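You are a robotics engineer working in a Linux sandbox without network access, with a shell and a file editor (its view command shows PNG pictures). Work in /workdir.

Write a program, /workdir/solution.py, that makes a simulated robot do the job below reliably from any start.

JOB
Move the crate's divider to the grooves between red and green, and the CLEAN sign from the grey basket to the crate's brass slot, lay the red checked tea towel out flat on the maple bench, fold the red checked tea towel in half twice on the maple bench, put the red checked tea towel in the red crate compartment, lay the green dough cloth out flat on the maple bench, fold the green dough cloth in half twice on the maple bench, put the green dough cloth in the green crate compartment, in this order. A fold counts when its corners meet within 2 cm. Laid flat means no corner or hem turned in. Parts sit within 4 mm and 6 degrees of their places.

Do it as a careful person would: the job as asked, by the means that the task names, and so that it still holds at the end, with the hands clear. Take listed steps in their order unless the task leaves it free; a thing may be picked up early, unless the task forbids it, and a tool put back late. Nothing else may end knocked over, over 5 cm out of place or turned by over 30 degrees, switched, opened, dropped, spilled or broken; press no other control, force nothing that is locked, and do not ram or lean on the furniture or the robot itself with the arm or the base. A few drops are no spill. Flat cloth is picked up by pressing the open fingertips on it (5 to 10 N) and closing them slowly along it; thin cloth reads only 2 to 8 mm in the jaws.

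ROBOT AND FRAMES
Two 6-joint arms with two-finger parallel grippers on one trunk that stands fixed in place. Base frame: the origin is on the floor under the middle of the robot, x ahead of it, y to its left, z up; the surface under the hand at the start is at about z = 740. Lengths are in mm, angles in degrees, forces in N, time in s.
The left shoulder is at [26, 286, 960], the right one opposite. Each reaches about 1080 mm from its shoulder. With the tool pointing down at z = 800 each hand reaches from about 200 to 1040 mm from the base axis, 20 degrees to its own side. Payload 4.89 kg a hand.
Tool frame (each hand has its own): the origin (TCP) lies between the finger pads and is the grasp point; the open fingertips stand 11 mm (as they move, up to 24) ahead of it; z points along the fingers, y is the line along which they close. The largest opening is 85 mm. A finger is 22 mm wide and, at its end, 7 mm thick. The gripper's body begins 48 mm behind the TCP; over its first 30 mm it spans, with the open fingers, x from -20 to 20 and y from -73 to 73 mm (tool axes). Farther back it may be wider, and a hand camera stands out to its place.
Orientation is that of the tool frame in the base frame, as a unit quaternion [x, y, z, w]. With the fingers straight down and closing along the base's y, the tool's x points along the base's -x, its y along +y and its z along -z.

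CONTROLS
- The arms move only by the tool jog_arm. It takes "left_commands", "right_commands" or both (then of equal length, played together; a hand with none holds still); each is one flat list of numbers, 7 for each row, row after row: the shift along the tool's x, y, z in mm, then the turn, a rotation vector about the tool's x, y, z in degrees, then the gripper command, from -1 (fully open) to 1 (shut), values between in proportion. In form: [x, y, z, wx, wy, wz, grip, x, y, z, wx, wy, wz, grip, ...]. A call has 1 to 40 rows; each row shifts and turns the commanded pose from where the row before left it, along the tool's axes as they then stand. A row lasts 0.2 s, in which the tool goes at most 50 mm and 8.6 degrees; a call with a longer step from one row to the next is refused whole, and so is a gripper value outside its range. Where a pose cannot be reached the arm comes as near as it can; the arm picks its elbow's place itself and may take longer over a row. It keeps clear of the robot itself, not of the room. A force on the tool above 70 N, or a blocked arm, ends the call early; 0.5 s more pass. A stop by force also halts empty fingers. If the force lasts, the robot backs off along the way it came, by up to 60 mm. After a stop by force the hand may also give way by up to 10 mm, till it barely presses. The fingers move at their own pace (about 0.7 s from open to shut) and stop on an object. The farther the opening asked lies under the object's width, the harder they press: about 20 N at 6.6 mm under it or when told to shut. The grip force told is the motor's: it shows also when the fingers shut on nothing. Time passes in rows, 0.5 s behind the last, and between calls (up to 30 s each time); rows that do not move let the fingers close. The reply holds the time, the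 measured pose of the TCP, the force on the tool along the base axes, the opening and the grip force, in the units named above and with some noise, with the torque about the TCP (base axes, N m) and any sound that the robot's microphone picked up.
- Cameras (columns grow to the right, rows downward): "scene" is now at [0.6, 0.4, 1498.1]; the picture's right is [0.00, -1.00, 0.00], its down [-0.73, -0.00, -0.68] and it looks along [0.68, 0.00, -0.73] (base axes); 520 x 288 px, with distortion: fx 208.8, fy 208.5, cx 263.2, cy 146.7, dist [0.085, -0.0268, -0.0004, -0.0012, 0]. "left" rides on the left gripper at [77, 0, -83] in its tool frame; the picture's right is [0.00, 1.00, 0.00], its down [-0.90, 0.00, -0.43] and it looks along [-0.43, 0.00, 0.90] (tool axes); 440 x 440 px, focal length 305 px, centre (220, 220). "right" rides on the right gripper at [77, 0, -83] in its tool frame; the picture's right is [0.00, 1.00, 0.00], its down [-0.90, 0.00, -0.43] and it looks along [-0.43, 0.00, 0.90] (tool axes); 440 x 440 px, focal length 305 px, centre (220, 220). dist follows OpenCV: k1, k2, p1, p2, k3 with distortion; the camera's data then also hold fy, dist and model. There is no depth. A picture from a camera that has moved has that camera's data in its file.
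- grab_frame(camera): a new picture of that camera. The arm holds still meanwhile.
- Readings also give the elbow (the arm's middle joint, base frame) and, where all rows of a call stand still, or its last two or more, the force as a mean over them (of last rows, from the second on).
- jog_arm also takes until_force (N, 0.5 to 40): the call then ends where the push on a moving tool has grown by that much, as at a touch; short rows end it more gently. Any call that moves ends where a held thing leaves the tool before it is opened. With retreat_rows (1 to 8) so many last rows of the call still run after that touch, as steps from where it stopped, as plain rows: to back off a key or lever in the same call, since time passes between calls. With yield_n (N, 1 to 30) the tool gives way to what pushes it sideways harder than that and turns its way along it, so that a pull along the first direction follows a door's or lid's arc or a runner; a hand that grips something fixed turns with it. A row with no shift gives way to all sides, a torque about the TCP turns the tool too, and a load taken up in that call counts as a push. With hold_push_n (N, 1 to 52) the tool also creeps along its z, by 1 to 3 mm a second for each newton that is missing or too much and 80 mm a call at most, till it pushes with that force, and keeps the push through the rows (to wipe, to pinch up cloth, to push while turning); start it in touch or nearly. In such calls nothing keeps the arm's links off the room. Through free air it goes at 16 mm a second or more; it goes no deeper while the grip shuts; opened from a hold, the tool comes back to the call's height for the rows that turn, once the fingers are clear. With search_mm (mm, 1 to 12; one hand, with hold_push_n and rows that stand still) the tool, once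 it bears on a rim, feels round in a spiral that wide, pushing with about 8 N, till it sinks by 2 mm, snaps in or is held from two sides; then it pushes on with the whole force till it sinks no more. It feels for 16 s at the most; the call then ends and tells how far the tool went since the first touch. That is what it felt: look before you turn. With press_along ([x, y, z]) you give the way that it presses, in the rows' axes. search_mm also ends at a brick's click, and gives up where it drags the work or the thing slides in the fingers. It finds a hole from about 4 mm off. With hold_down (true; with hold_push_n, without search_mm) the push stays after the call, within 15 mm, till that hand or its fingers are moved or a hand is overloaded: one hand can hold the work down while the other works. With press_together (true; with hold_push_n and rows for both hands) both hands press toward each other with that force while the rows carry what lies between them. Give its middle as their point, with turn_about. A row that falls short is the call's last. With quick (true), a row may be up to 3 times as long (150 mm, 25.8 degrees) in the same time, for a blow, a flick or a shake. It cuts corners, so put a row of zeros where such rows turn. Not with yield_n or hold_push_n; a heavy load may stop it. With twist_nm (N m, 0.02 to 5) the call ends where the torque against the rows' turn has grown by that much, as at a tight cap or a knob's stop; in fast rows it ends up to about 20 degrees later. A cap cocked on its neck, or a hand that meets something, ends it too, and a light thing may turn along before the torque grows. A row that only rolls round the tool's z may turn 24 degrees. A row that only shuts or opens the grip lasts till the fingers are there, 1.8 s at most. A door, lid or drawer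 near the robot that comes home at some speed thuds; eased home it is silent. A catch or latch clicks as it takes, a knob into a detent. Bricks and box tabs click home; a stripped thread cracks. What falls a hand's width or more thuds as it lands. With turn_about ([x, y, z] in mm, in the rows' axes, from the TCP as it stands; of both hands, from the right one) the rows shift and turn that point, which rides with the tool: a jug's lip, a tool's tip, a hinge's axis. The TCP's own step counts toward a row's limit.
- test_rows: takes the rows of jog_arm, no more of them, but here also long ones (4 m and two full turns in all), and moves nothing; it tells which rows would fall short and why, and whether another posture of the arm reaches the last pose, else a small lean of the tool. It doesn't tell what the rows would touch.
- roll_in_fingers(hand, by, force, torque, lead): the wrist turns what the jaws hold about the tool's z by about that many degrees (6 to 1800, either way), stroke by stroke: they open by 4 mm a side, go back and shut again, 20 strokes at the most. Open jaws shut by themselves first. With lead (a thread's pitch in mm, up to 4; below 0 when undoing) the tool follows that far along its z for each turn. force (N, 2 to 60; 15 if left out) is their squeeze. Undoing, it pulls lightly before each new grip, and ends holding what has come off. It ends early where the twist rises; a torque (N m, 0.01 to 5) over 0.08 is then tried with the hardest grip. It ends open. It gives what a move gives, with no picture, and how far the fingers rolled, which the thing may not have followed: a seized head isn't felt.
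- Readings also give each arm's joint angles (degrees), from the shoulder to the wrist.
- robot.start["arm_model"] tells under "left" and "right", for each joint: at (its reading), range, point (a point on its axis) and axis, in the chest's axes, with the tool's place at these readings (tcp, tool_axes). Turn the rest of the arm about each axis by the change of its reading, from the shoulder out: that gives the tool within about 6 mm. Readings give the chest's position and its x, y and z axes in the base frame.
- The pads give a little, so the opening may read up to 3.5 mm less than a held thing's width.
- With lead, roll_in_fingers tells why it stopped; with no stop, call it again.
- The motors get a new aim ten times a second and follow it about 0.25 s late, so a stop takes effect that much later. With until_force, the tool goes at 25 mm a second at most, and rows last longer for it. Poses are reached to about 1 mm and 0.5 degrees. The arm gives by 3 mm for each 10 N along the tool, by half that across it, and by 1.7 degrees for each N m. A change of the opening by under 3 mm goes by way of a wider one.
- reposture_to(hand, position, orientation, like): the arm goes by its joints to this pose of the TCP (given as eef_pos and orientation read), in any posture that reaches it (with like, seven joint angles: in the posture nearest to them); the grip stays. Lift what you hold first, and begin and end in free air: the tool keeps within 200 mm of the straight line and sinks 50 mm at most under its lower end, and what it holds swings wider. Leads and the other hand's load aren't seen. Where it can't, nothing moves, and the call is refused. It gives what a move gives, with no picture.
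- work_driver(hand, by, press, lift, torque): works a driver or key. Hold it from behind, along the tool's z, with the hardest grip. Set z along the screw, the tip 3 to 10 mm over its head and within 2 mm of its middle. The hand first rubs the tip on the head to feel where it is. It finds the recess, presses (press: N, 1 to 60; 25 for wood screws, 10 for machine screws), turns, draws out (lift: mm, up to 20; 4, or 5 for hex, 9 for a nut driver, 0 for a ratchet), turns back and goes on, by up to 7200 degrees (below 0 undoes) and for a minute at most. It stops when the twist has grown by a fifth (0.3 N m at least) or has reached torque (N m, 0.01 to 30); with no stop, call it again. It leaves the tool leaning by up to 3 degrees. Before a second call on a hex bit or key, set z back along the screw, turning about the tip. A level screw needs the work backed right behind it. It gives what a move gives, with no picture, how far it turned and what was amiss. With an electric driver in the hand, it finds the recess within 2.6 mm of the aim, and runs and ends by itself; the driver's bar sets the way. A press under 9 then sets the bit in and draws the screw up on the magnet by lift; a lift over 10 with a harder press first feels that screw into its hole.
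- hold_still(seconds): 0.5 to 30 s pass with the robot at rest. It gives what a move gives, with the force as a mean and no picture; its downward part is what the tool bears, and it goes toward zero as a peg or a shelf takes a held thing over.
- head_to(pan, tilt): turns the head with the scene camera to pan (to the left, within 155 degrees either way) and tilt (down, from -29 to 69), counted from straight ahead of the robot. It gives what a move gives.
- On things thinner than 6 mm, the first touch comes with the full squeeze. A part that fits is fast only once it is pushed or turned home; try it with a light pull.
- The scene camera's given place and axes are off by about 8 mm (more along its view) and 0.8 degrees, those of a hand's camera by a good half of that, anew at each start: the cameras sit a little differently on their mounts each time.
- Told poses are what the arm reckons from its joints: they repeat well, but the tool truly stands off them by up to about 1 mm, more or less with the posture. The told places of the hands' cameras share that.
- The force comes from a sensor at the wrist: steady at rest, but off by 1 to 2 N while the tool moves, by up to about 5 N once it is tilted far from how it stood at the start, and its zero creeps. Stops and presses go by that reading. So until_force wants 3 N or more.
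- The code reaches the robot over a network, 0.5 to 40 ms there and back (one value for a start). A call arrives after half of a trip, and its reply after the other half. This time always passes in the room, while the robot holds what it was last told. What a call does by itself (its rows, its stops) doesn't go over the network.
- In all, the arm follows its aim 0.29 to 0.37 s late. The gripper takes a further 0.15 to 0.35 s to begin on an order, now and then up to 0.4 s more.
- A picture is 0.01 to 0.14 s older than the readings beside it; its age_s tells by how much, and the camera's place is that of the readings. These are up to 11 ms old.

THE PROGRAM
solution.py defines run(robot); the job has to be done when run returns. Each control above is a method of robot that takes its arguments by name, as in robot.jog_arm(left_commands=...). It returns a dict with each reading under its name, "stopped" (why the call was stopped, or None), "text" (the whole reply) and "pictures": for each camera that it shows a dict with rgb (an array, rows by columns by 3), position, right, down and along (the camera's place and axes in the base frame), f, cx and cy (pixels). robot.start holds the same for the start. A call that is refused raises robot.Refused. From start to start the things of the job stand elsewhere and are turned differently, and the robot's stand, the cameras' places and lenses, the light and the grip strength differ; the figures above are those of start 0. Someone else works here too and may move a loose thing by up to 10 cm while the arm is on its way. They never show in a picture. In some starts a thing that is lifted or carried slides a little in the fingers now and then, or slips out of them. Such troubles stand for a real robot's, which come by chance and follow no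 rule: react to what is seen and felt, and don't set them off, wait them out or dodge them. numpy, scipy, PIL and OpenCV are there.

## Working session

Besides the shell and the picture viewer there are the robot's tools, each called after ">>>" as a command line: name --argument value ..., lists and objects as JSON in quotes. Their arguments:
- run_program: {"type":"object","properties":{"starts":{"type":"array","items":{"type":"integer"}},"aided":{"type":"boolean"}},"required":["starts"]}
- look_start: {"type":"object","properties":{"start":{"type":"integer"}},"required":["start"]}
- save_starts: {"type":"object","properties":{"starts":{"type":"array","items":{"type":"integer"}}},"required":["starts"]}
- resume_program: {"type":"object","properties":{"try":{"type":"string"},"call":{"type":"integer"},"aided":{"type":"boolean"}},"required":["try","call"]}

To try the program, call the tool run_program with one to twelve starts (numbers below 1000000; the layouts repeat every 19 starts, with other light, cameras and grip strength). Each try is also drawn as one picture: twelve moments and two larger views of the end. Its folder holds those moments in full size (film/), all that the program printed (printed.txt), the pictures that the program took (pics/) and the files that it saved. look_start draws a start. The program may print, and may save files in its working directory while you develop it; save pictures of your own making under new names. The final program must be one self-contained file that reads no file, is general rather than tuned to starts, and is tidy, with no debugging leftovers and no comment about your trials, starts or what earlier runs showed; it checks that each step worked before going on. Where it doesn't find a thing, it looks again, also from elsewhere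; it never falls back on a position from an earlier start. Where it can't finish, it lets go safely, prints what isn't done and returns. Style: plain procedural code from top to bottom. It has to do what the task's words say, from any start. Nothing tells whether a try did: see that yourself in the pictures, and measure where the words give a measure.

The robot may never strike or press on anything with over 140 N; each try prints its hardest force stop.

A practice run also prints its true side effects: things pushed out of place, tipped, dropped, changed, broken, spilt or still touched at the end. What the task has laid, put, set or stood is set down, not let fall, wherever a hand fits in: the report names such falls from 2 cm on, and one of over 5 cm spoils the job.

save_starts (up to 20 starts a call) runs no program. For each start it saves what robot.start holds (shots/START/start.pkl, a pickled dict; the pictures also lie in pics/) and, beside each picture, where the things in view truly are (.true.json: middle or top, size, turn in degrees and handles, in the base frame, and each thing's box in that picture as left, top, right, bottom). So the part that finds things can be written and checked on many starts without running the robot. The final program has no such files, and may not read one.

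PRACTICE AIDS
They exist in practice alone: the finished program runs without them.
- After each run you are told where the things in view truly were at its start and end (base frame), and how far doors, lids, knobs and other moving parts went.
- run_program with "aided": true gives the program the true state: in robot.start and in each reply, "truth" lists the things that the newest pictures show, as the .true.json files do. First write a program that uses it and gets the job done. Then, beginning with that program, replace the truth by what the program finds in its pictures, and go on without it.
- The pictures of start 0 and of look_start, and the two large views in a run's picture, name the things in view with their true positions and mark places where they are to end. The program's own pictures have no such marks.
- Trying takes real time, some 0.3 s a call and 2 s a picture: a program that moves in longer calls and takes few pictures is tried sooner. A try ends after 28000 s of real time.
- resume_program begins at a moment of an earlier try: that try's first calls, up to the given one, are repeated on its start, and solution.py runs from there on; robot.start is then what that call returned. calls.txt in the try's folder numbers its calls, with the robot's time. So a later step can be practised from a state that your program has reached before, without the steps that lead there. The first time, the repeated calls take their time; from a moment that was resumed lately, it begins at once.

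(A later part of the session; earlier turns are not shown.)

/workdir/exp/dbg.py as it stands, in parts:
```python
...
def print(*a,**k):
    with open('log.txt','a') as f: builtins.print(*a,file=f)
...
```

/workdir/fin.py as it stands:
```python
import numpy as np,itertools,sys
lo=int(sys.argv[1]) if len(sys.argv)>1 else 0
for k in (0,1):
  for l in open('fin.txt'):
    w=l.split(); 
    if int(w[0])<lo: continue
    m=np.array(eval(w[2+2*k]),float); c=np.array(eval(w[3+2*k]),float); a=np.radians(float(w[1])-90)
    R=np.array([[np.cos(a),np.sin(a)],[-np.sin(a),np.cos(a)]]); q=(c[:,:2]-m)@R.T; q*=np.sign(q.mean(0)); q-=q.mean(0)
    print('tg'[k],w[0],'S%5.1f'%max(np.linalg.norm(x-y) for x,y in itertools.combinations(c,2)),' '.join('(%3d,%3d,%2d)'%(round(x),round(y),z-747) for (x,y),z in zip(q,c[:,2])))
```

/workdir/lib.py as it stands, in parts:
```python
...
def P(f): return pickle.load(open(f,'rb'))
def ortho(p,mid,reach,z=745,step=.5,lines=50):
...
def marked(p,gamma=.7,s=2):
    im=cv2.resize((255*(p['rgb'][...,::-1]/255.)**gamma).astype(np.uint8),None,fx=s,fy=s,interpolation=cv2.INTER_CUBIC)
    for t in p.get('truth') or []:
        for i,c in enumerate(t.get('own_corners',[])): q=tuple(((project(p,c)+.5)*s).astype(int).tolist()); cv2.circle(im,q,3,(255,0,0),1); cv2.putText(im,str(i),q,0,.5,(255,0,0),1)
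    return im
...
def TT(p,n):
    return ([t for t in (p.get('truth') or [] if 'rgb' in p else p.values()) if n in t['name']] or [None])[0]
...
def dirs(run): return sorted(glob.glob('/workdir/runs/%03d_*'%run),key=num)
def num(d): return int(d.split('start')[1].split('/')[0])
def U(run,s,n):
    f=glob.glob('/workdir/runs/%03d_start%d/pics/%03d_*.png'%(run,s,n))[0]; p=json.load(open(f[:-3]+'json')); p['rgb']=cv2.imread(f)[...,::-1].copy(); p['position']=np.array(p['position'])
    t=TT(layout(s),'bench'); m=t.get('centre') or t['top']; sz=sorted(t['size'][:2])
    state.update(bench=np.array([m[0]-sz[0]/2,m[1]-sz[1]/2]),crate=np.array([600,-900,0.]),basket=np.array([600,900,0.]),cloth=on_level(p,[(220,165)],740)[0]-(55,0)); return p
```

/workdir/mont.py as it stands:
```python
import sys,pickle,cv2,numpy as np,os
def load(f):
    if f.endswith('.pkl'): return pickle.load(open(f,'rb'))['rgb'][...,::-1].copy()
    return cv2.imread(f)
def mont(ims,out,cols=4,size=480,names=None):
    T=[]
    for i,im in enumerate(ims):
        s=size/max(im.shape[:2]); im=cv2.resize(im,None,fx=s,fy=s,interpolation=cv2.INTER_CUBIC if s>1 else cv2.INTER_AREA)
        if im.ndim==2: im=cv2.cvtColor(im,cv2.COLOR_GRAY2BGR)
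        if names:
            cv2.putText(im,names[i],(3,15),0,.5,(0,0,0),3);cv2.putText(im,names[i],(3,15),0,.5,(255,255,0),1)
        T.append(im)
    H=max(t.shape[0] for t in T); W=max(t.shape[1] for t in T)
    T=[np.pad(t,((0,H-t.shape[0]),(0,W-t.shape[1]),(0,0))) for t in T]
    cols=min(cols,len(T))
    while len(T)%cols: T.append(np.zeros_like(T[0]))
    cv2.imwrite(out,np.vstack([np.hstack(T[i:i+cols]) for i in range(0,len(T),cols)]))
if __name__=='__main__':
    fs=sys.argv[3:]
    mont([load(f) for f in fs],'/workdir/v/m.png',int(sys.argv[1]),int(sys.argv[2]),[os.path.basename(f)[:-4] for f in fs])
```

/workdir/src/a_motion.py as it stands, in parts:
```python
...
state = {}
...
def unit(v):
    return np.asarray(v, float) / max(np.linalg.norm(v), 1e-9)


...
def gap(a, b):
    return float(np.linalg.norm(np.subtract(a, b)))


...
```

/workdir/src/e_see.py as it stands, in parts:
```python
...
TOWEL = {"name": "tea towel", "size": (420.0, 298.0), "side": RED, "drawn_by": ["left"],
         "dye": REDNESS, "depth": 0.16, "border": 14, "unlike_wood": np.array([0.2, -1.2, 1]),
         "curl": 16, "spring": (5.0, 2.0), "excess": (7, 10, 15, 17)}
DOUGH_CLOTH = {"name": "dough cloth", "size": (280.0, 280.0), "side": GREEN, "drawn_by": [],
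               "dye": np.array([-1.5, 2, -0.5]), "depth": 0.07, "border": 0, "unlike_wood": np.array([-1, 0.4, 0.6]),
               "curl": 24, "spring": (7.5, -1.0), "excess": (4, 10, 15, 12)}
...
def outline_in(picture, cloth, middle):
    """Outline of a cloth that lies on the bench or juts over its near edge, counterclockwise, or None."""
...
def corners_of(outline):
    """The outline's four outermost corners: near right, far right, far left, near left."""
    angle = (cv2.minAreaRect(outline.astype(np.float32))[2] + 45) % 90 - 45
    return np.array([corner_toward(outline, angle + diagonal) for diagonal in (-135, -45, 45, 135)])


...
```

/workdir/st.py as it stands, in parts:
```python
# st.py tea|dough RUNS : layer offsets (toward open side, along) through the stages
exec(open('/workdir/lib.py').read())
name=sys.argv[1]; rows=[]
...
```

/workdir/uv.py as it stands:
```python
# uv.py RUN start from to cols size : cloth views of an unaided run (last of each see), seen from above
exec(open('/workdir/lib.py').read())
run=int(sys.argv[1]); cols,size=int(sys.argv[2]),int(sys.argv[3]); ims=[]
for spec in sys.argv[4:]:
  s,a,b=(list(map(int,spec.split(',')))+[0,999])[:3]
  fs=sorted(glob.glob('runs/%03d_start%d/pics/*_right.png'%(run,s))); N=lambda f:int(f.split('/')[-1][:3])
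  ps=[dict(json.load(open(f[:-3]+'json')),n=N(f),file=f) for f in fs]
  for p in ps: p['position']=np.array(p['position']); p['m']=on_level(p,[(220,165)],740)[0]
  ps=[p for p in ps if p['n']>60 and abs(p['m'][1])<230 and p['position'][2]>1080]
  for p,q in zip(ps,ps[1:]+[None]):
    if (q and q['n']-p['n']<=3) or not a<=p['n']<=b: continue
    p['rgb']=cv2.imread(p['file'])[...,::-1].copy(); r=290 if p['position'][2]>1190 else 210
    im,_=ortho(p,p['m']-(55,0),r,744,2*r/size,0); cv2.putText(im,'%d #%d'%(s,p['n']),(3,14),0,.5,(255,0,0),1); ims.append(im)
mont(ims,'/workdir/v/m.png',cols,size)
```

>>> run_program --starts '[395,396,397,398,399,400,401,403,404,406,408,409]'

```text
start 395: the program ran to its end; ended at 615 s after 257 calls; force stops 0; side effects: none; picture: runs/073_start395/film.png
truly, at the start (base frame, mm): linen crate middle [879.0, -377.0, 765.0], turned 10.0 degrees; crate divider middle [850.0, -212.0, 779.0], turned 10.0 degrees; clean sign middle [531.0, 363.0, 781.0], turned -86.0 degrees; red checked tea towel middle [812.0, 384.0, 759.0], its own corners [[902.0, 500.0, 746.0], [707.0, 487.0, 768.0], [750.0, 271.0, 747.0], [907.0, 284.0, 749.0]], 32% lying open; maple bench top [910.0, 90.0, 740.0], turned 90.0 degrees; red crate compartment top [862.0, -280.0, 746.0], turned 10.0 degrees; green dough cloth middle [640.0, 372.0, 758.0], its own corners [[711.0, 460.0, 767.0], [539.0, 460.0, 753.0], [556.0, 266.0, 745.0], [741.0, 284.0, 745.0]], 46% lying open; green crate compartment top [896.0, -475.0, 746.0], turned 10.0 degrees; grey wash basket middle [724.0, 378.0, 767.0], turned -86.0 degrees
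truly, at the end (base frame, mm): linen crate middle [858.0, -383.0, 765.0], turned 15.0 degrees; crate divider middle [860.0, -389.0, 779.0], turned 15.0 degrees; clean sign middle [909.0, -571.0, 781.0], turned 15.0 degrees; red checked tea towel middle [833.0, -300.0, 751.0], its own corners [[748.0, -389.0, 747.0], [750.0, -380.0, 754.0], [746.0, -388.0, 753.0], [747.0, -392.0, 750.0]], 27% lying open; maple bench top [910.0, 90.0, 740.0], turned 90.0 degrees; red crate compartment top [832.0, -288.0, 746.0], turned 15.0 degrees; green dough cloth middle [885.0, -482.0, 751.0], its own corners [[831.0, -558.0, 752.0], [833.0, -559.0, 747.0], [831.0, -560.0, 749.0], [838.0, -556.0, 750.0]], 28% lying open; green crate compartment top [884.0, -479.0, 746.0], turned 15.0 degrees

start 396: the program ran to its end; ended at 591 s after 246 calls; force stops 0; side effects: none; picture: runs/073_start396/film.png
truly, at the start (base frame, mm): linen crate middle [502.0, -292.0, 765.0], turned -90.0 degrees; crate divider middle [670.0, -292.0, 779.0], turned -90.0 degrees; clean sign middle [331.0, 221.0, 781.0], turned -84.0 degrees; red checked tea towel middle [610.0, 250.0, 759.0], its own corners [[698.0, 368.0, 746.0], [503.0, 350.0, 768.0], [551.0, 135.0, 747.0], [708.0, 152.0, 749.0]], 32% lying open; maple bench top [710.0, -10.0, 740.0], turned 90.0 degrees; red crate compartment top [601.0, -292.0, 746.0], turned -90.0 degrees; green dough cloth middle [439.0, 233.0, 758.0], its own corners [[508.0, 323.0, 767.0], [336.0, 318.0, 753.0], [358.0, 125.0, 745.0], [542.0, 147.0, 745.0]], 47% lying open; green crate compartment top [403.0, -292.0, 746.0], turned -90.0 degrees; grey wash basket middle [523.0, 241.0, 767.0], turned -84.0 degrees
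truly, at the end (base frame, mm): linen crate middle [505.0, -292.0, 765.0], turned -90.0 degrees; crate divider middle [498.0, -293.0, 779.0], turned -90.0 degrees; clean sign middle [310.0, -293.0, 781.0], turned -90.0 degrees; red checked tea towel middle [608.0, -293.0, 751.0], its own corners [[670.0, -401.0, 747.0], [666.0, -395.0, 753.0], [668.0, -399.0, 751.0], [669.0, -400.0, 749.0]], 27% lying open; maple bench top [710.0, -10.0, 740.0], turned 90.0 degrees; red crate compartment top [603.0, -292.0, 746.0], turned -90.0 degrees; green dough cloth middle [416.0, -292.0, 751.0], its own corners [[471.0, -365.0, 751.0], [478.0, -362.0, 747.0], [478.0, -365.0, 749.0], [474.0, -359.0, 750.0]], 28% lying open; green crate compartment top [405.0, -292.0, 746.0], turned -90.0 degrees; grey wash basket middle [524.0, 240.0, 767.0], turned -84.0 degrees

start 397: the program ran to its end; ended at 789 s after 336 calls; force stops 0; side effects: none; picture: runs/073_start397/film.png
truly, at the start (base frame, mm): linen crate middle [724.0, -281.0, 765.0], turned 57.0 degrees; crate divider middle [583.0, -190.0, 779.0], turned 57.0 degrees; clean sign middle [426.0, 359.0, 781.0], turned -93.0 degrees; red checked tea towel middle [707.0, 343.0, 759.0], its own corners [[812.0, 446.0, 746.0], [617.0, 459.0, 768.0], [630.0, 239.0, 747.0], [788.0, 232.0, 749.0]], 32% lying open; maple bench top [810.0, 90.0, 740.0], turned 90.0 degrees; red crate compartment top [641.0, -227.0, 746.0], turned 57.0 degrees; green dough cloth middle [535.0, 354.0, 758.0], its own corners [[617.0, 432.0, 766.0], [447.0, 454.0, 753.0], [438.0, 260.0, 745.0], [623.0, 253.0, 745.0]], 46% lying open; green crate compartment top [808.0, -335.0, 746.0], turned 57.0 degrees; grey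 wash basket middle [619.0, 348.0, 767.0], turned -93.0 degrees
truly, at the end (base frame, mm): linen crate middle [723.0, -282.0, 765.0], turned 57.0 degrees; crate divider middle [730.0, -284.0, 779.0], turned 57.0 degrees; clean sign middle [886.0, -388.0, 781.0], turned 57.0 degrees; red checked tea towel middle [645.0, -233.0, 751.0], its own corners [[649.0, -360.0, 747.0], [638.0, -329.0, 758.0], [645.0, -355.0, 752.0], [647.0, -358.0, 751.0]], 26% lying open; maple bench top [810.0, 90.0, 740.0], turned 90.0 degrees; red crate compartment top [641.0, -228.0, 746.0], turned 57.0 degrees; green dough cloth middle [808.0, -335.0, 751.0], its own corners [[815.0, -426.0, 752.0], [819.0, -427.0, 747.0], [817.0, -431.0, 749.0], [814.0, -421.0, 750.0]], 28% lying open; green crate compartment top [807.0, -336.0, 746.0], turned 57.0 degrees; grey wash basket middle [619.0, 339.0, 767.0], turned -90.0 degrees

start 398: the program ran to its end; ended at 625 s after 263 calls; force stops 0; side effects: none; picture: runs/073_start398/film.png
truly, at the start (base frame, mm): linen crate middle [765.0, -360.0, 765.0], turned -51.0 degrees; crate divider middle [896.0, -255.0, 779.0], turned -51.0 degrees; clean sign middle [489.0, 286.0, 781.0], turned -88.0 degrees; red checked tea towel middle [770.0, 296.0, 759.0], its own corners [[865.0, 408.0, 746.0], [669.0, 403.0, 768.0], [703.0, 185.0, 747.0], [861.0, 192.0, 749.0]], 32% lying open; maple bench top [860.0, 40.0, 740.0], turned 90.0 degrees; red crate compartment top [842.0, -298.0, 746.0], turned -51.0 degrees; green dough cloth middle [598.0, 291.0, 758.0], its own corners [[672.0, 376.0, 766.0], [500.0, 382.0, 753.0], [509.0, 189.0, 745.0], [694.0, 198.0, 745.0]], 46% lying open; green crate compartment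 top [687.0, -422.0, 746.0], turned -51.0 degrees; grey wash basket middle [681.0, 293.0, 767.0], turned -88.0 degrees
truly, at the end (base frame, mm): linen crate middle [761.0, -364.0, 765.0], turned -53.0 degrees; crate divider middle [755.0, -368.0, 779.0], turned -53.0 degrees; clean sign middle [604.0, -480.0, 781.0], turned -53.0 degrees; red checked tea towel middle [845.0, -297.0, 751.0], its own corners [[958.0, -348.0, 747.0], [948.0, -349.0, 753.0], [955.0, -352.0, 751.0], [958.0, -351.0, 749.0]], 27% lying open; maple bench top [860.0, 40.0, 740.0], turned 90.0 degrees; red crate compartment top [840.0, -305.0, 746.0], turned -53.0 degrees; green dough cloth middle [690.0, -415.0, 752.0], its own corners [[780.0, -436.0, 753.0], [777.0, -436.0, 747.0], [781.0, -439.0, 749.0], [780.0, -436.0, 751.0]], 27% lying open; green crate compartment top [681.0, -423.0, 746.0], turned -53.0 degrees

start 399: the program ran to its end; ended at 765 s after 331 calls; force stops 0; side effects: none; picture: runs/073_start399/film.png
truly, at the start (base frame, mm): linen crate middle [734.0, -473.0, 765.0], turned 109.0 degrees; crate divider middle [576.0, -529.0, 779.0], turned 109.0 degrees; clean sign middle [436.0, 289.0, 781.0], turned -86.0 degrees; red checked tea towel middle [717.0, 308.0, 759.0], its own corners [[808.0, 422.0, 746.0], [613.0, 412.0, 768.0], [653.0, 195.0, 747.0], [811.0, 207.0, 749.0]], 32% lying open; maple bench top [810.0, -10.0, 740.0], turned 90.0 degrees; red crate compartment top [641.0, -506.0, 746.0], turned 109.0 degrees; green dough cloth middle [545.0, 298.0, 758.0], its own corners [[617.0, 385.0, 767.0], [445.0, 386.0, 753.0], [459.0, 193.0, 745.0], [645.0, 208.0, 745.0]], 45% lying open; green crate compartment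 top [827.0, -440.0, 746.0], turned 109.0 degrees; grey wash basket middle [629.0, 302.0, 767.0], turned -86.0 degrees
truly, at the end (base frame, mm): linen crate middle [736.0, -472.0, 765.0], turned 113.0 degrees; crate divider middle [741.0, -468.0, 779.0], turned 113.0 degrees; clean sign middle [915.0, -394.0, 781.0], turned 113.0 degrees; red checked tea towel middle [663.0, -504.0, 751.0], its own corners [[762.0, -577.0, 747.0], [755.0, -576.0, 754.0], [760.0, -580.0, 752.0], [763.0, -577.0, 752.0]], 27% lying open; maple bench top [810.0, -10.0, 740.0], turned 90.0 degrees; red crate compartment top [645.0, -511.0, 746.0], turned 113.0 degrees; green dough cloth middle [831.0, -431.0, 752.0], its own corners [[912.0, -475.0, 754.0], [910.0, -476.0, 747.0], [914.0, -478.0, 749.0], [910.0, -471.0, 750.0]], 28% lying open; green crate compartment top [827.0, -433.0, 746.0], turned 113.0 degrees; grey wash basket middle [629.0, 301.0, 767.0], turned -86.0 degrees

start 400: the program ran to its end; ended at 637 s after 261 calls; force stops 0; side effects: none; picture: runs/073_start400/film.png
truly, at the start (base frame, mm): linen crate middle [664.0, -253.0, 765.0], turned -59.0 degrees; crate divider middle [808.0, -167.0, 779.0], turned -59.0 degrees; clean sign middle [430.0, 476.0, 781.0], turned -89.0 degrees; red checked tea towel middle [711.0, 479.0, 759.0], its own corners [[809.0, 588.0, 746.0], [613.0, 588.0, 768.0], [642.0, 370.0, 747.0], [799.0, 373.0, 749.0]], 32% lying open; maple bench top [810.0, 190.0, 740.0], turned 90.0 degrees; red crate compartment top [748.0, -203.0, 746.0], turned -59.0 degrees; green dough cloth middle [539.0, 478.0, 758.0], its own corners [[616.0, 561.0, 767.0], [444.0, 572.0, 753.0], [448.0, 378.0, 745.0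], [633.0, 383.0, 745.0]], 47% lying open; green crate compartment top [578.0, -304.0, 746.0], turned -59.0 degrees; grey wash basket middle [623.0, 478.0, 767.0], turned -89.0 degrees
truly, at the end (base frame, mm): linen crate middle [656.0, -258.0, 765.0], turned -62.0 degrees; crate divider middle [651.0, -263.0, 779.0], turned -62.0 degrees; clean sign middle [484.0, -349.0, 781.0], turned -62.0 degrees; red checked tea towel middle [744.0, -205.0, 751.0], its own corners [[852.0, -270.0, 747.0], [844.0, -263.0, 754.0], [850.0, -271.0, 753.0], [852.0, -268.0, 750.0]], 27% lying open; maple bench top [810.0, 190.0, 740.0], turned 90.0 degrees; red crate compartment top [743.0, -212.0, 746.0], turned -62.0 degrees; green dough cloth middle [578.0, -299.0, 751.0], its own corners [[663.0, -335.0, 755.0], [665.0, -330.0, 747.0], [666.0, -334.0, 748.0], [662.0, -327.0, 750.0]], 28% lying open; green crate compartment top [568.0, -304.0, 746.0], turned -62.0 degrees; grey wash basket middle [625.0, 478.0, 767.0], turned -89.0 degrees

start 401: the program ran to its end; ended at 780 s after 307 calls; force stops 0; side effects: none; picture: runs/073_start401/film.png
truly, at the start (base frame, mm): linen crate middle [693.0, -387.0, 765.0], turned -163.0 degrees; crate divider middle [741.0, -548.0, 779.0], turned -163.0 degrees; clean sign middle [432.0, 245.0, 781.0], turned -87.0 degrees; red checked tea towel middle [713.0, 261.0, 759.0], its own corners [[805.0, 376.0, 746.0], [610.0, 366.0, 768.0], [649.0, 149.0, 747.0], [806.0, 160.0, 749.0]], 32% lying open; maple bench top [810.0, -10.0, 740.0], turned 90.0 degrees; red crate compartment top [721.0, -481.0, 746.0], turned -163.0 degrees; green dough cloth middle [541.0, 252.0, 758.0], its own corners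 [[613.0, 339.0, 767.0], [441.0, 341.0, 753.0], [455.0, 148.0, 745.0], [640.0, 162.0, 745.0]], 46% lying open; green crate compartment top [665.0, -292.0, 746.0], turned -163.0 degrees; grey wash basket middle [625.0, 256.0, 767.0], turned -87.0 degrees
truly, at the end (base frame, mm): linen crate middle [695.0, -388.0, 765.0], turned -162.0 degrees; crate divider middle [693.0, -382.0, 779.0], turned -162.0 degrees; clean sign middle [636.0, -203.0, 781.0], turned -162.0 degrees; red checked tea towel middle [728.0, -486.0, 750.0], its own corners [[641.0, -579.0, 748.0], [640.0, -573.0, 748.0], [646.0, -570.0, 747.0], [650.0, -573.0, 757.0]], 27% lying open; maple bench top [810.0, -10.0, 740.0], turned 90.0 degrees; red crate compartment top [725.0, -482.0, 746.0], turned -162.0 degrees; green dough cloth middle [664.0, -302.0, 750.0], its own corners [[617.0, -387.0, 747.0], [617.0, -385.0, 751.0], [625.0, -386.0, 753.0], [636.0, -354.0, 766.0]], 28% lying open; green crate compartment top [665.0, -293.0, 746.0], turned -162.0 degrees; grey wash basket middle [625.0, 256.0, 767.0], turned -87.0 degrees

start 403: the program ran to its end; ended at 580 s after 251 calls; force stops 0; side effects: none; picture: runs/073_start403/film.png
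truly, at the start (base frame, mm): linen crate middle [749.0, -103.0, 765.0], turned -85.0 degrees; crate divider middle [916.0, -89.0, 779.0], turned -85.0 degrees; clean sign middle [426.0, 514.0, 781.0], turned -92.0 degrees; red checked tea towel middle [707.0, 504.0, 759.0], its own corners [[809.0, 609.0, 746.0], [614.0, 618.0, 768.0], [632.0, 398.0, 747.0], [790.0, 394.0, 749.0]], 32% lying open; maple bench top [810.0, 190.0, 740.0], turned 90.0 degrees; red crate compartment top [847.0, -94.0, 746.0], turned -85.0 degrees; green dough cloth middle [535.0, 511.0, 758.0], its own corners [[614.0, 590.0, 767.0], [444.0, 609.0, 753.0], [439.0, 415.0, 745.0], [625.0, 412.0, 745.0]], 46% lying open; green crate compartment top [650.0, -111.0, 746.0], turned -85.0 degrees; grey wash basket middle [618.0, 507.0, 767.0], turned -92.0 degrees
truly, at the end (base frame, mm): linen crate middle [749.0, -102.0, 765.0], turned -85.0 degrees; crate divider middle [743.0, -104.0, 779.0], turned -85.0 degrees; clean sign middle [555.0, -117.0, 781.0], turned -85.0 degrees; red checked tea towel middle [857.0, -90.0, 751.0], its own corners [[928.0, -193.0, 747.0], [916.0, -190.0, 752.0], [916.0, -192.0, 751.0], [928.0, -193.0, 750.0]], 26% lying open; maple bench top [810.0, 190.0, 740.0], turned 90.0 degrees; red crate compartment top [848.0, -94.0, 746.0], turned -85.0 degrees; green dough cloth middle [660.0, -105.0, 752.0], its own corners [[725.0, -170.0, 753.0], [725.0, -168.0, 747.0], [726.0, -175.0, 749.0], [725.0, -169.0, 750.0]], 27% lying open; green crate compartment top [650.0, -110.0, 746.0], turned -85.0 degrees; grey wash basket middle [617.0, 507.0, 767.0], turned -92.0 degrees

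start 404: the program ran to its end; ended at 663 s after 292 calls; force stops 0; side effects: none; picture: runs/073_start404/film.png
truly, at the start (base frame, mm): linen crate middle [684.0, -294.0, 765.0], turned 127.0 degrees; crate divider middle [550.0, -394.0, 779.0], turned 127.0 degrees; clean sign middle [390.0, 407.0, 781.0], turned -92.0 degrees; red checked tea towel middle [671.0, 397.0, 759.0], its own corners [[774.0, 502.0, 746.0], [578.0, 511.0, 768.0], [597.0, 291.0, 747.0], [754.0, 287.0, 749.0]], 32% lying open; maple bench top [760.0, 140.0, 740.0], turned 90.0 degrees; red crate compartment top [605.0, -353.0, 746.0], turned 127.0 degrees; green dough cloth middle [499.0, 404.0, 758.0], its own corners [[579.0, 484.0, 768.0], [408.0, 502.0, 753.0], [403.0, 308.0, 745.0], [589.0, 305.0, 745.0]], 46% lying open; green crate compartment top [764.0, -234.0, 746.0], turned 127.0 degrees; grey wash basket middle [583.0, 400.0, 767.0], turned -92.0 degrees
truly, at the end (base frame, mm): linen crate middle [682.0, -296.0, 765.0], turned 126.0 degrees; crate divider middle [686.0, -292.0, 779.0], turned 125.0 degrees; clean sign middle [840.0, -183.0, 781.0], turned 126.0 degrees; red checked tea towel middle [611.0, -351.0, 751.0], its own corners [[726.0, -398.0, 747.0], [716.0, -399.0, 752.0], [722.0, -402.0, 750.0], [727.0, -397.0, 749.0]], 26% lying open; maple bench top [760.0, 140.0, 740.0], turned 90.0 degrees; red crate compartment top [601.0, -354.0, 746.0], turned 126.0 degrees; green dough cloth middle [765.0, -234.0, 752.0], its own corners [[853.0, -260.0, 752.0], [854.0, -259.0, 747.0], [856.0, -261.0, 749.0], [849.0, -257.0, 750.0]], 28% lying open; green crate compartment top [763.0, -238.0, 746.0], turned 126.0 degrees;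 grey wash basket middle [581.0, 399.0, 767.0], turned -91.0 degrees

start 406: the program ran to its end; ended at 623 s after 264 calls; force stops 0; side effects: none; picture: runs/073_start406/film.png
truly, at the start (base frame, mm): linen crate middle [923.0, -213.0, 765.0], turned 121.0 degrees; crate divider middle [780.0, -300.0, 779.0], turned 121.0 degrees; clean sign middle [485.0, 515.0, 781.0], turned -100.0 degrees; red checked tea towel middle [762.0, 464.0, 759.0], its own corners [[879.0, 553.0, 746.0], [687.0, 591.0, 768.0], [672.0, 371.0, 747.0], [828.0, 343.0, 749.0]], 33% lying open; maple bench top [860.0, 140.0, 740.0], turned 90.0 degrees; red crate compartment top [839.0, -264.0, 746.0], turned 121.0 degrees; green dough cloth middle [593.0, 497.0, 758.0], its own corners [[684.0, 564.0, 766.0], [517.0, 607.0, 753.0], [484.0, 416.0, 745.0], [667.0, 385.0, 745.0]], 46% lying open; green crate compartment top [1008.0, -162.0, 746.0], turned 121.0 degrees; grey wash basket middle [675.0, 480.0, 767.0], turned -100.0 degrees
truly, at the end (base frame, mm): linen crate middle [919.0, -216.0, 765.0], turned 120.0 degrees; crate divider middle [924.0, -211.0, 779.0], turned 120.0 degrees; clean sign middle [1088.0, -118.0, 781.0], turned 120.0 degrees; red checked tea towel middle [846.0, -260.0, 751.0], its own corners [[955.0, -321.0, 747.0], [946.0, -321.0, 754.0], [952.0, -322.0, 751.0], [956.0, -320.0, 749.0]], 26% lying open; maple bench top [860.0, 140.0, 740.0], turned 90.0 degrees; red crate compartment top [834.0, -265.0, 746.0], turned 120.0 degrees; green dough cloth middle [1008.0, -164.0, 752.0], its own corners [[1095.0, -200.0, 752.0], [1094.0, -190.0, 747.0], [1097.0, -194.0, 749.0], [1093.0, -191.0, 750.0]], 28% lying open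; green crate compartment top [1005.0, -166.0, 746.0], turned 120.0 degrees

start 408: the program ran to its end; ended at 602 s after 252 calls; force stops 0; side effects: none; picture: runs/073_start408/film.png
truly, at the start (base frame, mm): linen crate middle [706.0, -254.0, 765.0], turned 87.0 degrees; crate divider middle [538.0, -246.0, 779.0], turned 87.0 degrees; clean sign middle [490.0, 505.0, 781.0], turned -95.0 degrees; red checked tea towel middle [770.0, 482.0, 759.0], its own corners [[877.0, 582.0, 746.0], [682.0, 600.0, 768.0], [691.0, 380.0, 747.0], [848.0, 369.0, 749.0]], 32% lying open; maple bench top [860.0, 190.0, 740.0], turned 90.0 degrees; red crate compartment top [607.0, -249.0, 746.0], turned 87.0 degrees; green dough cloth middle [598.0, 497.0, 758.0], its own corners [[682.0, 573.0, 766.0], [512.0, 599.0, 753.0], [498.0, 405.0, 745.0], [684.0, 394.0, 745.0]], 46% lying open; green crate compartment top [805.0, -258.0, 746.0], turned 87.0 degrees; grey wash basket middle [682.0, 489.0, 767.0], turned -95.0 degrees
truly, at the end (base frame, mm): linen crate middle [708.0, -255.0, 765.0], turned 87.0 degrees; crate divider middle [715.0, -254.0, 779.0], turned 87.0 degrees; clean sign middle [903.0, -265.0, 781.0], turned 88.0 degrees; red checked tea towel middle [624.0, -254.0, 751.0], its own corners [[679.0, -365.0, 747.0], [678.0, -356.0, 753.0], [680.0, -363.0, 750.0], [681.0, -364.0, 748.0]], 27% lying open; maple bench top [860.0, 190.0, 740.0], turned 90.0 degrees; red crate compartment top [609.0, -251.0, 746.0], turned 87.0 degrees; green dough cloth middle [810.0, -260.0, 752.0], its own corners [[867.0, -335.0, 752.0], [865.0, -334.0, 747.0], [864.0, -338.0, 749.0], [866.0, -329.0, 750.0]], 27% lying open; green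 crate compartment top [807.0, -260.0, 746.0], turned 87.0 degrees

start 409: the program ran to its end; ended at 583 s after 254 calls; force stops 0; side effects: none; picture: runs/073_start409/film.png
truly, at the start (base frame, mm): linen crate middle [685.0, -289.0, 765.0], turned 82.0 degrees; crate divider middle [519.0, -266.0, 779.0], turned 82.0 degrees; clean sign middle [431.0, 454.0, 781.0], turned -96.0 degrees; red checked tea towel middle [710.0, 423.0, 759.0], its own corners [[820.0, 520.0, 746.0], [626.0, 544.0, 768.0], [628.0, 323.0, 747.0], [785.0, 307.0, 749.0]], 32% lying open; maple bench top [810.0, 140.0, 740.0], turned 90.0 degrees; red crate compartment top [587.0, -275.0, 746.0], turned 82.0 degrees; green dough cloth middle [539.0, 443.0, 758.0], its own corners [[623.0, 516.0, 769.0], [456.0, 548.0, 753.0], [437.0, 355.0, 745.0], [622.0, 337.0, 745.0]], 47% lying open; green crate compartment top [783.0, -303.0, 746.0], turned 82.0 degrees; grey wash basket middle [623.0, 433.0, 767.0], turned -96.0 degrees
truly, at the end (base frame, mm): linen crate middle [684.0, -290.0, 765.0], turned 82.0 degrees; crate divider middle [691.0, -289.0, 779.0], turned 82.0 degrees; clean sign middle [877.0, -317.0, 781.0], turned 82.0 degrees; red checked tea towel middle [600.0, -277.0, 751.0], its own corners [[650.0, -390.0, 747.0], [643.0, -387.0, 755.0], [647.0, -391.0, 752.0], [646.0, -391.0, 750.0]], 26% lying open; maple bench top [810.0, 140.0, 740.0], turned 90.0 degrees; red crate compartment top [587.0, -276.0, 746.0], turned 82.0 degrees; green dough cloth middle [780.0, -301.0, 753.0], its own corners [[830.0, -373.0, 756.0], [824.0, -373.0, 747.0], [829.0, -382.0, 749.0], [842.0, -376.0, 747.0]], 27% lying open; green crate compartment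 top [783.0, -303.0, 746.0], turned 82.0 degrees; grey wash basket middle [622.0, 432.0, 767.0], turned -96.0 degrees
```

```bash
cd /workdir && cp -r src old/src_073 && cat >> fin.txt <<'E'
395 15 [833,-300] [[748,-389,747],[750,-380,754],[746,-388,753],[747,-392,750]] [885,-482] [[831,-558,752],[833,-559,747],[831,-560,749],[838,-556,750]]
396 -90 [608,-293] [[670,-401,747],[666,-395,753],[668,-399,751],[669,-400,749]] [416,-292] [[471,-365,751],[478,-362,747],[478,-365,749],[474,-359,750]]
397 57 [645,-233] [[649,-360,747],[638,-329,758],[645,-355,752],[647,-358,751]] [808,-335] [[815,-426,752],[819,-427,747],[817,-431,749],[814,-421,750]]
398 -53 [845,-297] [[958,-348,747],[948,-349,753],[955,-352,751],[958,-351,749]] [690,-415] [[780,-436,753],[777,-436,747],[781,-439,749],[780,-436,751]]
399 113 [663,-504] [[762,-577,747],[755,-576,754],[760,-580,752],[763,-577,752]] [831,-431] [[912,-475,754],[910,-476,747],[914,-478,749],[910,-471,750]]
400 -62 [744,-205] [[852,-270,747],[844,-263,754],[850,-271,753],[852,-268,750]] [578,-299] [[663,-335,755],[665,-330,747],[666,-334,748],[662,-327,750]]
401 -162 [728,-486] [[641,-579,748],[640,-573,748],[646,-570,747],[650,-573,757]] [664,-302] [[617,-387,747],[617,-385,751],[625,-386,753],[636,-354,766]]
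403 -85 [857,-90] [[928,-193,747],[916,-190,752],[916,-192,751],[928,-193,750]] [660,-105] [[725,-170,753],[725,-168,747],[726,-175,749],[725,-169,750]]
404 126 [611,-351] [[726,-398,747],[716,-399,752],[722,-402,750],[727,-397,749]] [765,-234] [[853,-260,752],[854,-259,747],[856,-261,749],[849,-257,750]]
406 120 [846,-260] [[955,-321,747],[946,-321,754],[952,-322,751],[956,-320,749]] [1008,-164] [[1095,-200,752],[1094,-190,747],[1097,-194,749],[1093,-191,750]]
408 87 [624,-254] [[679,-365,747],[678,-356,753],[680,-363,750],[681,-364,748]] [810,-260] [[867,-335,752],[865,-334,747],[864,-338,749],[866,-329,750]]
409 82 [600,-277] [[650,-390,747],[643,-387,755],[647,-391,752],[646,-391,750]] [780,-301] [[830,-373,756],[824,-373,747],[829,-382,749],[842,-376,747]]
E
python3 fin.py 395; python3 uv.py 73 10 190 397,0,290 401 399,0,290
```

```text
t 395 S 13.0 (  2,  0, 0) ( -6, -4, 7) (  0,  2, 6) (  4,  2, 3)
t 396 S  9.4 (  2,  2, 0) ( -2, -4, 6) (  0,  0, 4) (  1,  1, 2)
t 397 S 34.7 (  9,  6, 0) (-17,-14,11) (  3,  4, 5) (  6,  5, 4)
t 398 S 11.7 (  4,  0, 0) ( -5, -5, 6) ( -1,  2, 4) (  2,  3, 2)
t 399 S  9.9 (  2,  0, 0) ( -4, -3, 7) ( -1,  2, 5) (  3,  1, 5)
t 400 S 12.7 (  1,  3, 0) ( -3, -7, 7) ( -1,  3, 6) (  2,  1, 3)
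t 401 S 14.1 (  4,  5, 1) ( -2,  4, 1) ( -3, -3, 0) (  1, -6,10)
t 403 S 13.3 (  6,  2, 0) ( -6, -3, 5) ( -6, -1, 4) (  6,  2, 3)
t 404 S 11.6 (  3,  1, 0) ( -5, -4, 5) ( -2,  2, 3) (  5,  1, 2)
t 406 S 11.4 (  2,  1, 0) ( -5, -3, 7) ( -1,  1, 4) (  4,  1, 2)
t 408 S 10.9 (  0,  3, 0) ( -2, -6, 6) (  1,  1, 3) (  2,  2, 1)
t 409 S 11.0 (  4,  0, 0) ( -4, -2, 8) (  1,  1, 5) (  0,  1, 3)
g 395 S  8.1 ( -1,  2, 5) (  1,  0, 0) (  1,  3, 2) ( -1, -5, 3)
g 396 S  8.6 ( -4,  2, 4) (  3, -1, 0) (  3,  2, 2) ( -1, -4, 3)
g 397 S 10.5 ( -1,  0, 5) (  3, -1, 0) (  3,  4, 2) ( -5, -3, 3)
g 398 S  6.7 (  1,  0, 6) ( -2, -2, 0) (  0,  3, 2) (  1,  0, 4)
g 399 S  8.1 (  0,  0, 7) ( -2,  0, 0) (  1,  4, 2) (  0, -4, 3)
g 400 S  9.6 ( -3,  3, 8) (  2, -1, 0) (  1,  3, 1) (  0, -5, 3)
g 401 S 42.6 (  6,  9, 0) (  5,  9, 4) (  8,  1, 6) (-19,-19,19)
g 403 S  7.3 (  0, -1, 6) (  0, -3, 0) (  0,  5, 2) (  0, -2, 3)
g 404 S  8.1 (  0,  1, 5) (  1,  0, 0) (  1,  3, 2) ( -2, -4, 3)
g 406 S 11.2 ( -3,  6, 5) (  1, -4, 0) (  2,  1, 2) (  0, -3, 3)
g 408 S  9.3 (  2,  1, 5) (  0,  0, 0) ( -1,  4, 2) (  0, -5, 3)
g 409 S 18.2 ( -2, -3, 9) ( -8, -2, 0) ( -1,  6, 2) ( 11, -1, 0)
```

View /workdir/v/m.png

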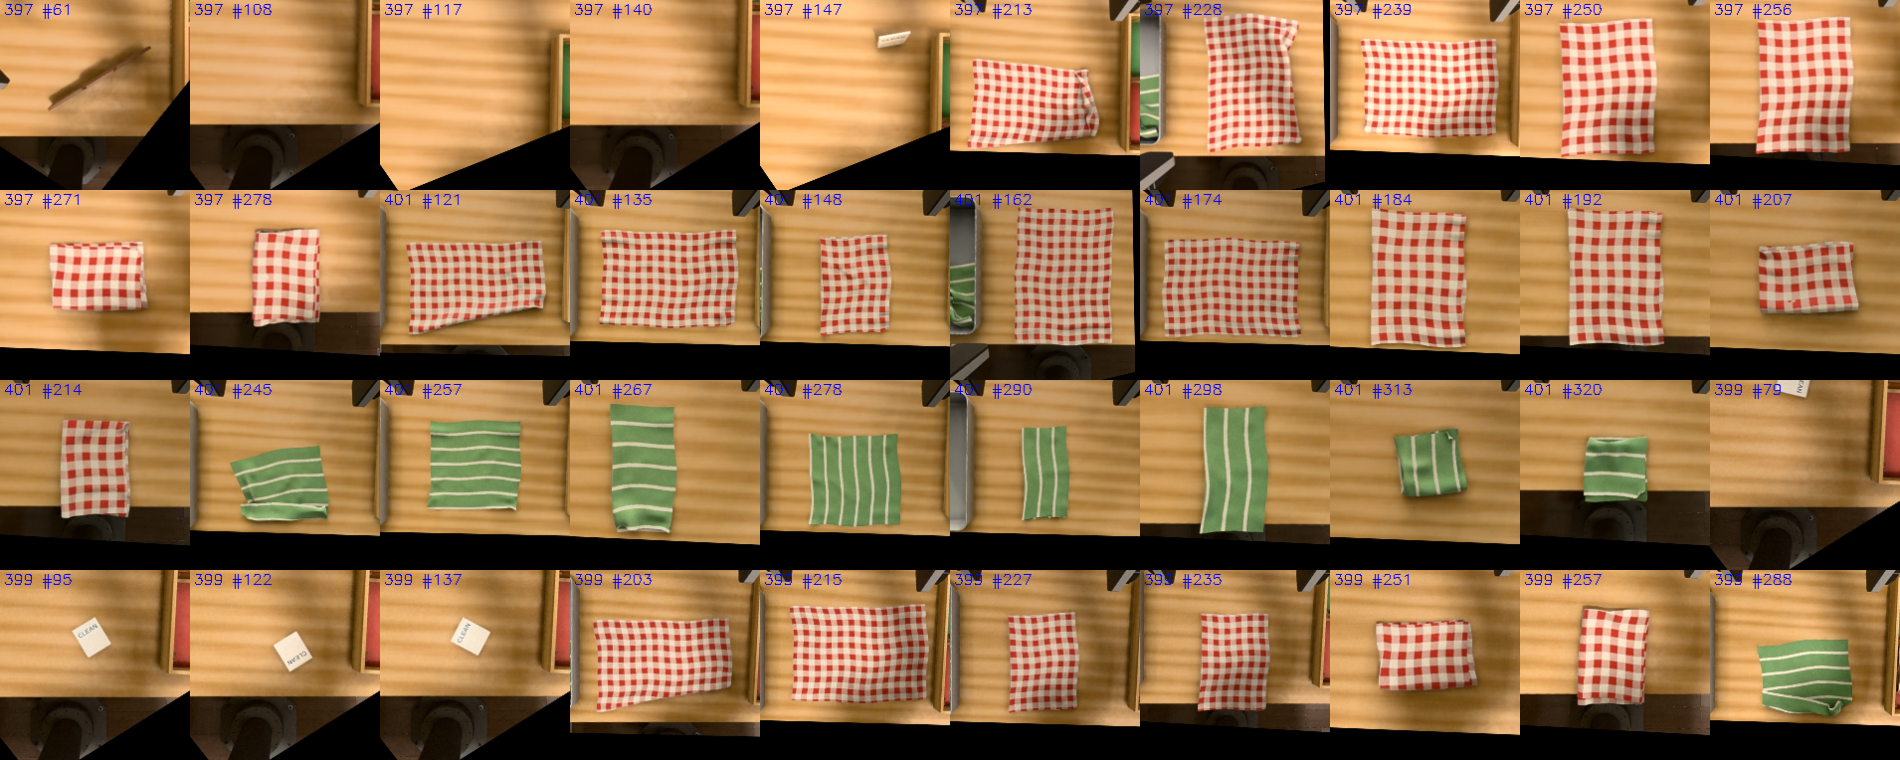

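```bash
cd /workdir && ls runs/073_start397/pics | grep png | sed 's/.png//' | awk '$1>"235" && $1<"300"' | tr '\n' ' '; ls runs/073_start401/pics | grep png | sed 's/.png//'| awk '$1>"275" && $1<"345"' | tr '\n' ' '; cat > cz.py <<'E'
# cz.py RUN size cols start,pic,t|g,corner|raw ... : close views of a corner
exec(open('/workdir/lib.py').read())
run,size,cols=map(int,sys.argv[1:4]); ims=[]
for spec in sys.argv[4:]:
    s,n,k,i=spec.split(','); p=U(run,int(s),int(n)); cl=TOWEL if k=='t' else DOUGH_CLOTH
    if i=='r': im=marked(p,.8,1)
    else:
        o=outline_in(p,cl,state['cloth']+(55,0)); c=corners_of(o)
        im,px=ortho(p,c[int(i)]+18*unit(c.mean(0)-c[int(i)]),48,748,96/size,0)
    im=cv2.resize(im,(size,size)); cv2.putText(im,s+' #'+n,(3,14),0,.5,(255,0,0),1); ims.append(im)
mont(ims,'/workdir/v/m.png',cols,size)
E
python3 cz.py 73 270 7 397,228,t,3 397,239,t,0 397,256,t,0 397,260,t,r 397,271,t,1 397,278,t,0 397,289,t,r 401,278,g,3 401,290,g,0 401,298,g,0 401,302,g,r 401,313,g,1 401,320,g,0 2>&1 | tail -1
```

```text
239_right 250_right 256_right 261_right 262_left 271_right 278_right 280_right 289_right 292_left 278_right 288_right 290_right 298_right 303_right 304_left 313_right 320_right 322_right 330_right 333_right 341_right 343_right IndexError: list index out of range
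```

```bash
cd /workdir && python3 cz.py 73 270 7 397,228,t,3 397,239,t,3 397,256,t,0 397,261,t,r 397,271,t,1 397,278,t,0 397,289,t,r 401,278,g,3 401,290,g,0 401,298,g,0 401,303,g,r 401,313,g,1 401,320,g,0 401,330,g,r 2>&1 | tail -1
```

```text
(no output)
```

View /workdir/v/m.png

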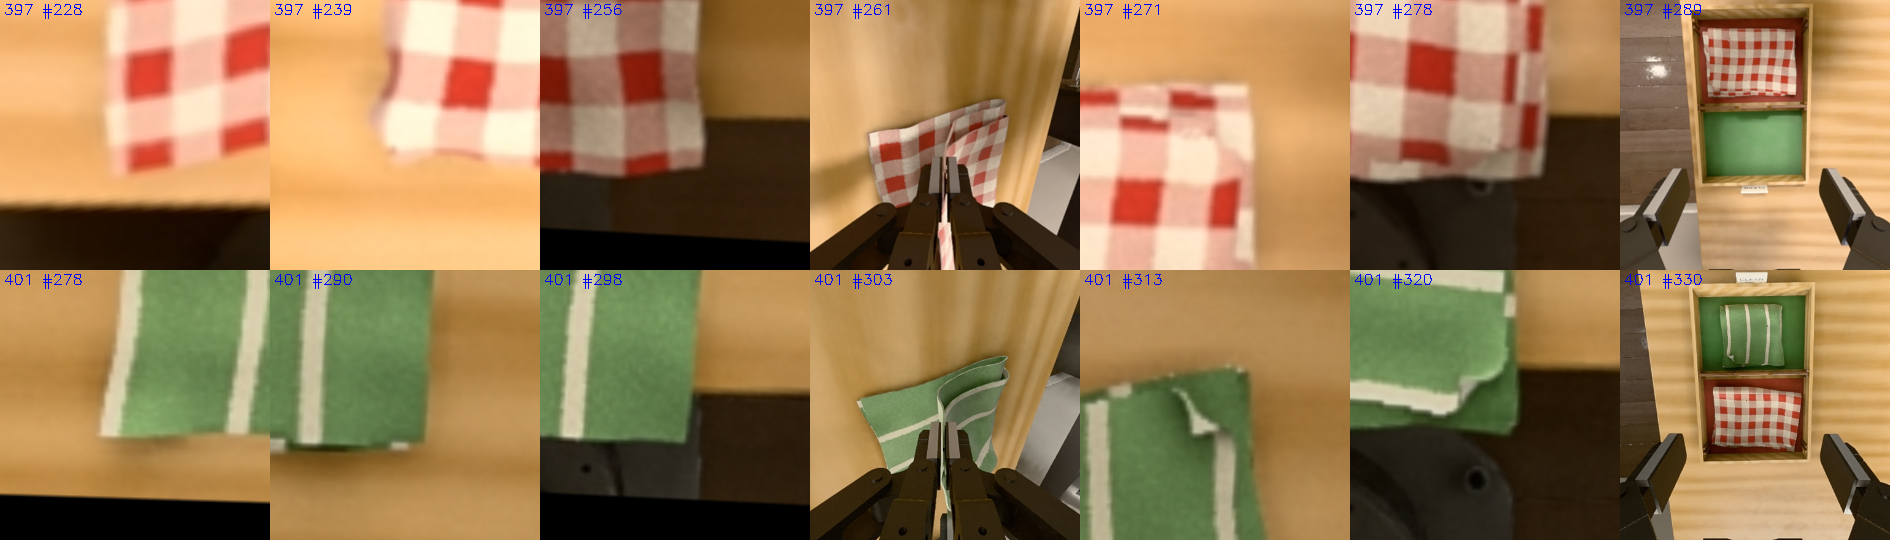

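```bash
cd /workdir && cat > de.py <<'E'
# de.py tea|dough RUNS : the top corner against its partner through the stages (inward along, inward across, z)
exec(open('/workdir/lib.py').read())
import re
name=sys.argv[1]; rows=[]
I=lambda v:'(%3d,%3d,%3d)'%tuple(np.round(v))
for run in map(int,sys.argv[2:]):
  for d in dirs(run):
    fs=sorted(glob.glob(d+'/p*right.pkl')); ps=[P(f) for f in fs]
    for i,p in enumerate(ps):
      if 'turn_over' not in p.get('who',[]) or (name=='tea')==bool(p['state']['filled']): continue
      pre=[q for q in ps[:i] if 'see' in q['who'] and TT(q,name)]; post=[q for q in ps[i+1:] if 'see' in q['who']][:1]
      k=max([j for j,q in enumerate(pre) if TT(q,name)['lies_open']>.85],default=None)
      if k is None or not post or not TT(post[0],name): continue
      F,A,B,E=[np.array(TT(q,name)['own_corners']) for q in (pre[k],pre[k+1],pre[-1],post[0])]
      n=np.argsort(F[:,0])[:2]; pa,top=n[np.argsort(F[n,1])]
      if np.ptp(B[:,1])>60: continue
      e=(E[top]-E[pa])*(-1,1,1); S=max(gap(a,b) for a in E for b in E)
      rows.append((np.linalg.norm(e),'%d %3d c%d z%2d F1%s J%s%3d op%.1f F2%s S%d'%(run,num(d),top,F[top,2]-740,I(A[top]-A[pa]),I(B[top]-B[pa]),B[pa,2]-740,p['open']['right'],I(e),S)))
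rows.sort(reverse=True); print(len(rows))
for r in rows[:13]+rows[len(rows)//2:][:3]: print(r[1])
E
python3 de.py tea 51 54 57 59 62 66; python3 de.py dough 51 54 55 56 57 59
```

```text
60
54  94 c1 z 2 F1(-13,  3, -3) J( -5,  4,-20)  3 op3.1 F2( 14, 12, 19) S30
59 123 c3 z 3 F1( -1, 10, -4) J(  1, 10,-13)  5 op2.3 F2(  2, 11,  9) S14
51  63 c1 z 9 F1( -2,  6, -5) J(  2,  6,-12)  2 op0.0 F2( -1,  7,-11) S296
66 153 c1 z 1 F1( -4, 17,  2) J( -4, 17,  1) 11 op2.3 F2(  0, 13,  1) S17
62 316 c3 z 2 F1(  0,  9, -4) J(  1, 10,-10)  4 op2.4 F2(  3,  8,  9) S15
57 104 c3 z 2 F1(  0, 11, -2) J(  2, 10, -9)  2 op2.4 F2(  5, 10,  5) S16
59 117 c1 z 1 F1(-10, 11,  0) J( -5, 11, -7) -6 op2.2 F2(  1, 12,  0) S12
54 100 c1 z 1 F1( -5,  5, -2) J( -1,  5, -7) -4 op2.7 F2(  5,  6,  9) S32
66 149 c3 z 2 F1( -2, 10, -2) J( -2, 11, -8)  2 op2.4 F2(  3, 11,  3) S17
66 147 c1 z13 F1( -2,  5, -6) J(  0,  5, -9)  4 op2.7 F2(  7,  5,  8) S19
57 107 c1 z 1 F1( -1,  6, -1) J(  1,  6, -4) -1 op2.8 F2(  8,  5,  7) S33
66 151 c1 z13 F1( -9,  8,-10) J( -6, 10,-12)  7 op2.3 F2(  2,  8,  8) S18
54 101 c1 z 2 F1( -3,  7, -1) J( -2,  7,  0)  4 op2.8 F2(  9,  5,  5) S11
57 111 c1 z 1 F1( -4,  6, -1) J( -3,  7, -6)  2 op2.8 F2(  4,  4,  7) S38
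54  92 c1 z 1 F1(  0,  2, -1) J(  1,  2, -3) -2 op2.4 F2(  8,  4,  1) S10
51  49 c1 z 1 F1( -2,  8, -3) J( -1,  7, -3)  8 op2.9 F2(  5,  7,  2) S12
35
54  90 c0 z 2 F1(-25, 28, -5) J( -8, 29,-36)  7 op2.1 F2(-19, 35,  0) S46
54  87 c0 z 1 F1(-17, 13, -7) J(-13, 14,-20)  7 op2.4 F2(  0, 23, 14) S32
51  55 c0 z 1 F1(-21,-15, -9) J(-16,-14,-19) 12 op2.7 F2( -4,-17,  4) S17
54  86 c0 z 2 F1(-11,  4, -8) J(-11,  4,-12) 10 op2.4 F2(  3,  6, 15) S20
57 104 c0 z 1 F1(-10,-10,-17) J( -8,-10,-28) 19 op2.4 F2(  0,-11,  2) S16
57 111 c0 z 1 F1(-16,  8,-17) J(-16,  8,-20) 17 op2.4 F2(  3,  8,  7) S24
59 127 c0 z 9 F1( -6, -6,-10) J(  1, -5,-16)  5 op2.6 F2(  3, -7,  6) S15
59 117 c0 z 1 F1(-15,  7, -8) J(-15,  7,-12) 10 op2.2 F2( -6,  6, -1) S16
57 107 c3 z 9 F1( -2,  7,  0) J(  0,  8, -5) -2 op2.4 F2(  6,  6,  1) S12
51  51 c0 z 1 F1(-16, -6,-11) J(-13, -8,-22) 13 op2.3 F2( -2, -8,  2) S16
57 106 c0 z 1 F1(-12,  4, -9) J(-12,  4,-14) 10 op2.4 F2( -6,  4,  4) S31
51  48 c0 z 3 F1(-13,  8,-12) J(-11,  7,-19) 13 op2.5 F2(  2,  7,  3) S47
57 111 c0 z 3 F1( -5,  4,  1) J( -6,  5,  1)  3 op2.8 F2( -2,  2,  7) S16
54 102 c0 z 2 F1(-10, -2, -6) J( -7, -2,-16)  8 op2.4 F2(  0, -4,  5) S15
51  49 c0 z 1 F1(-15,  7,-13) J(-14,  7,-20) 14 op2.3 F2( -1,  2,  6) S13
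59 118 c0 z 2 F1( -9,  4,-12) J( -9,  4,-17) 13 op2.4 F2(  0,  2,  6) S11
```

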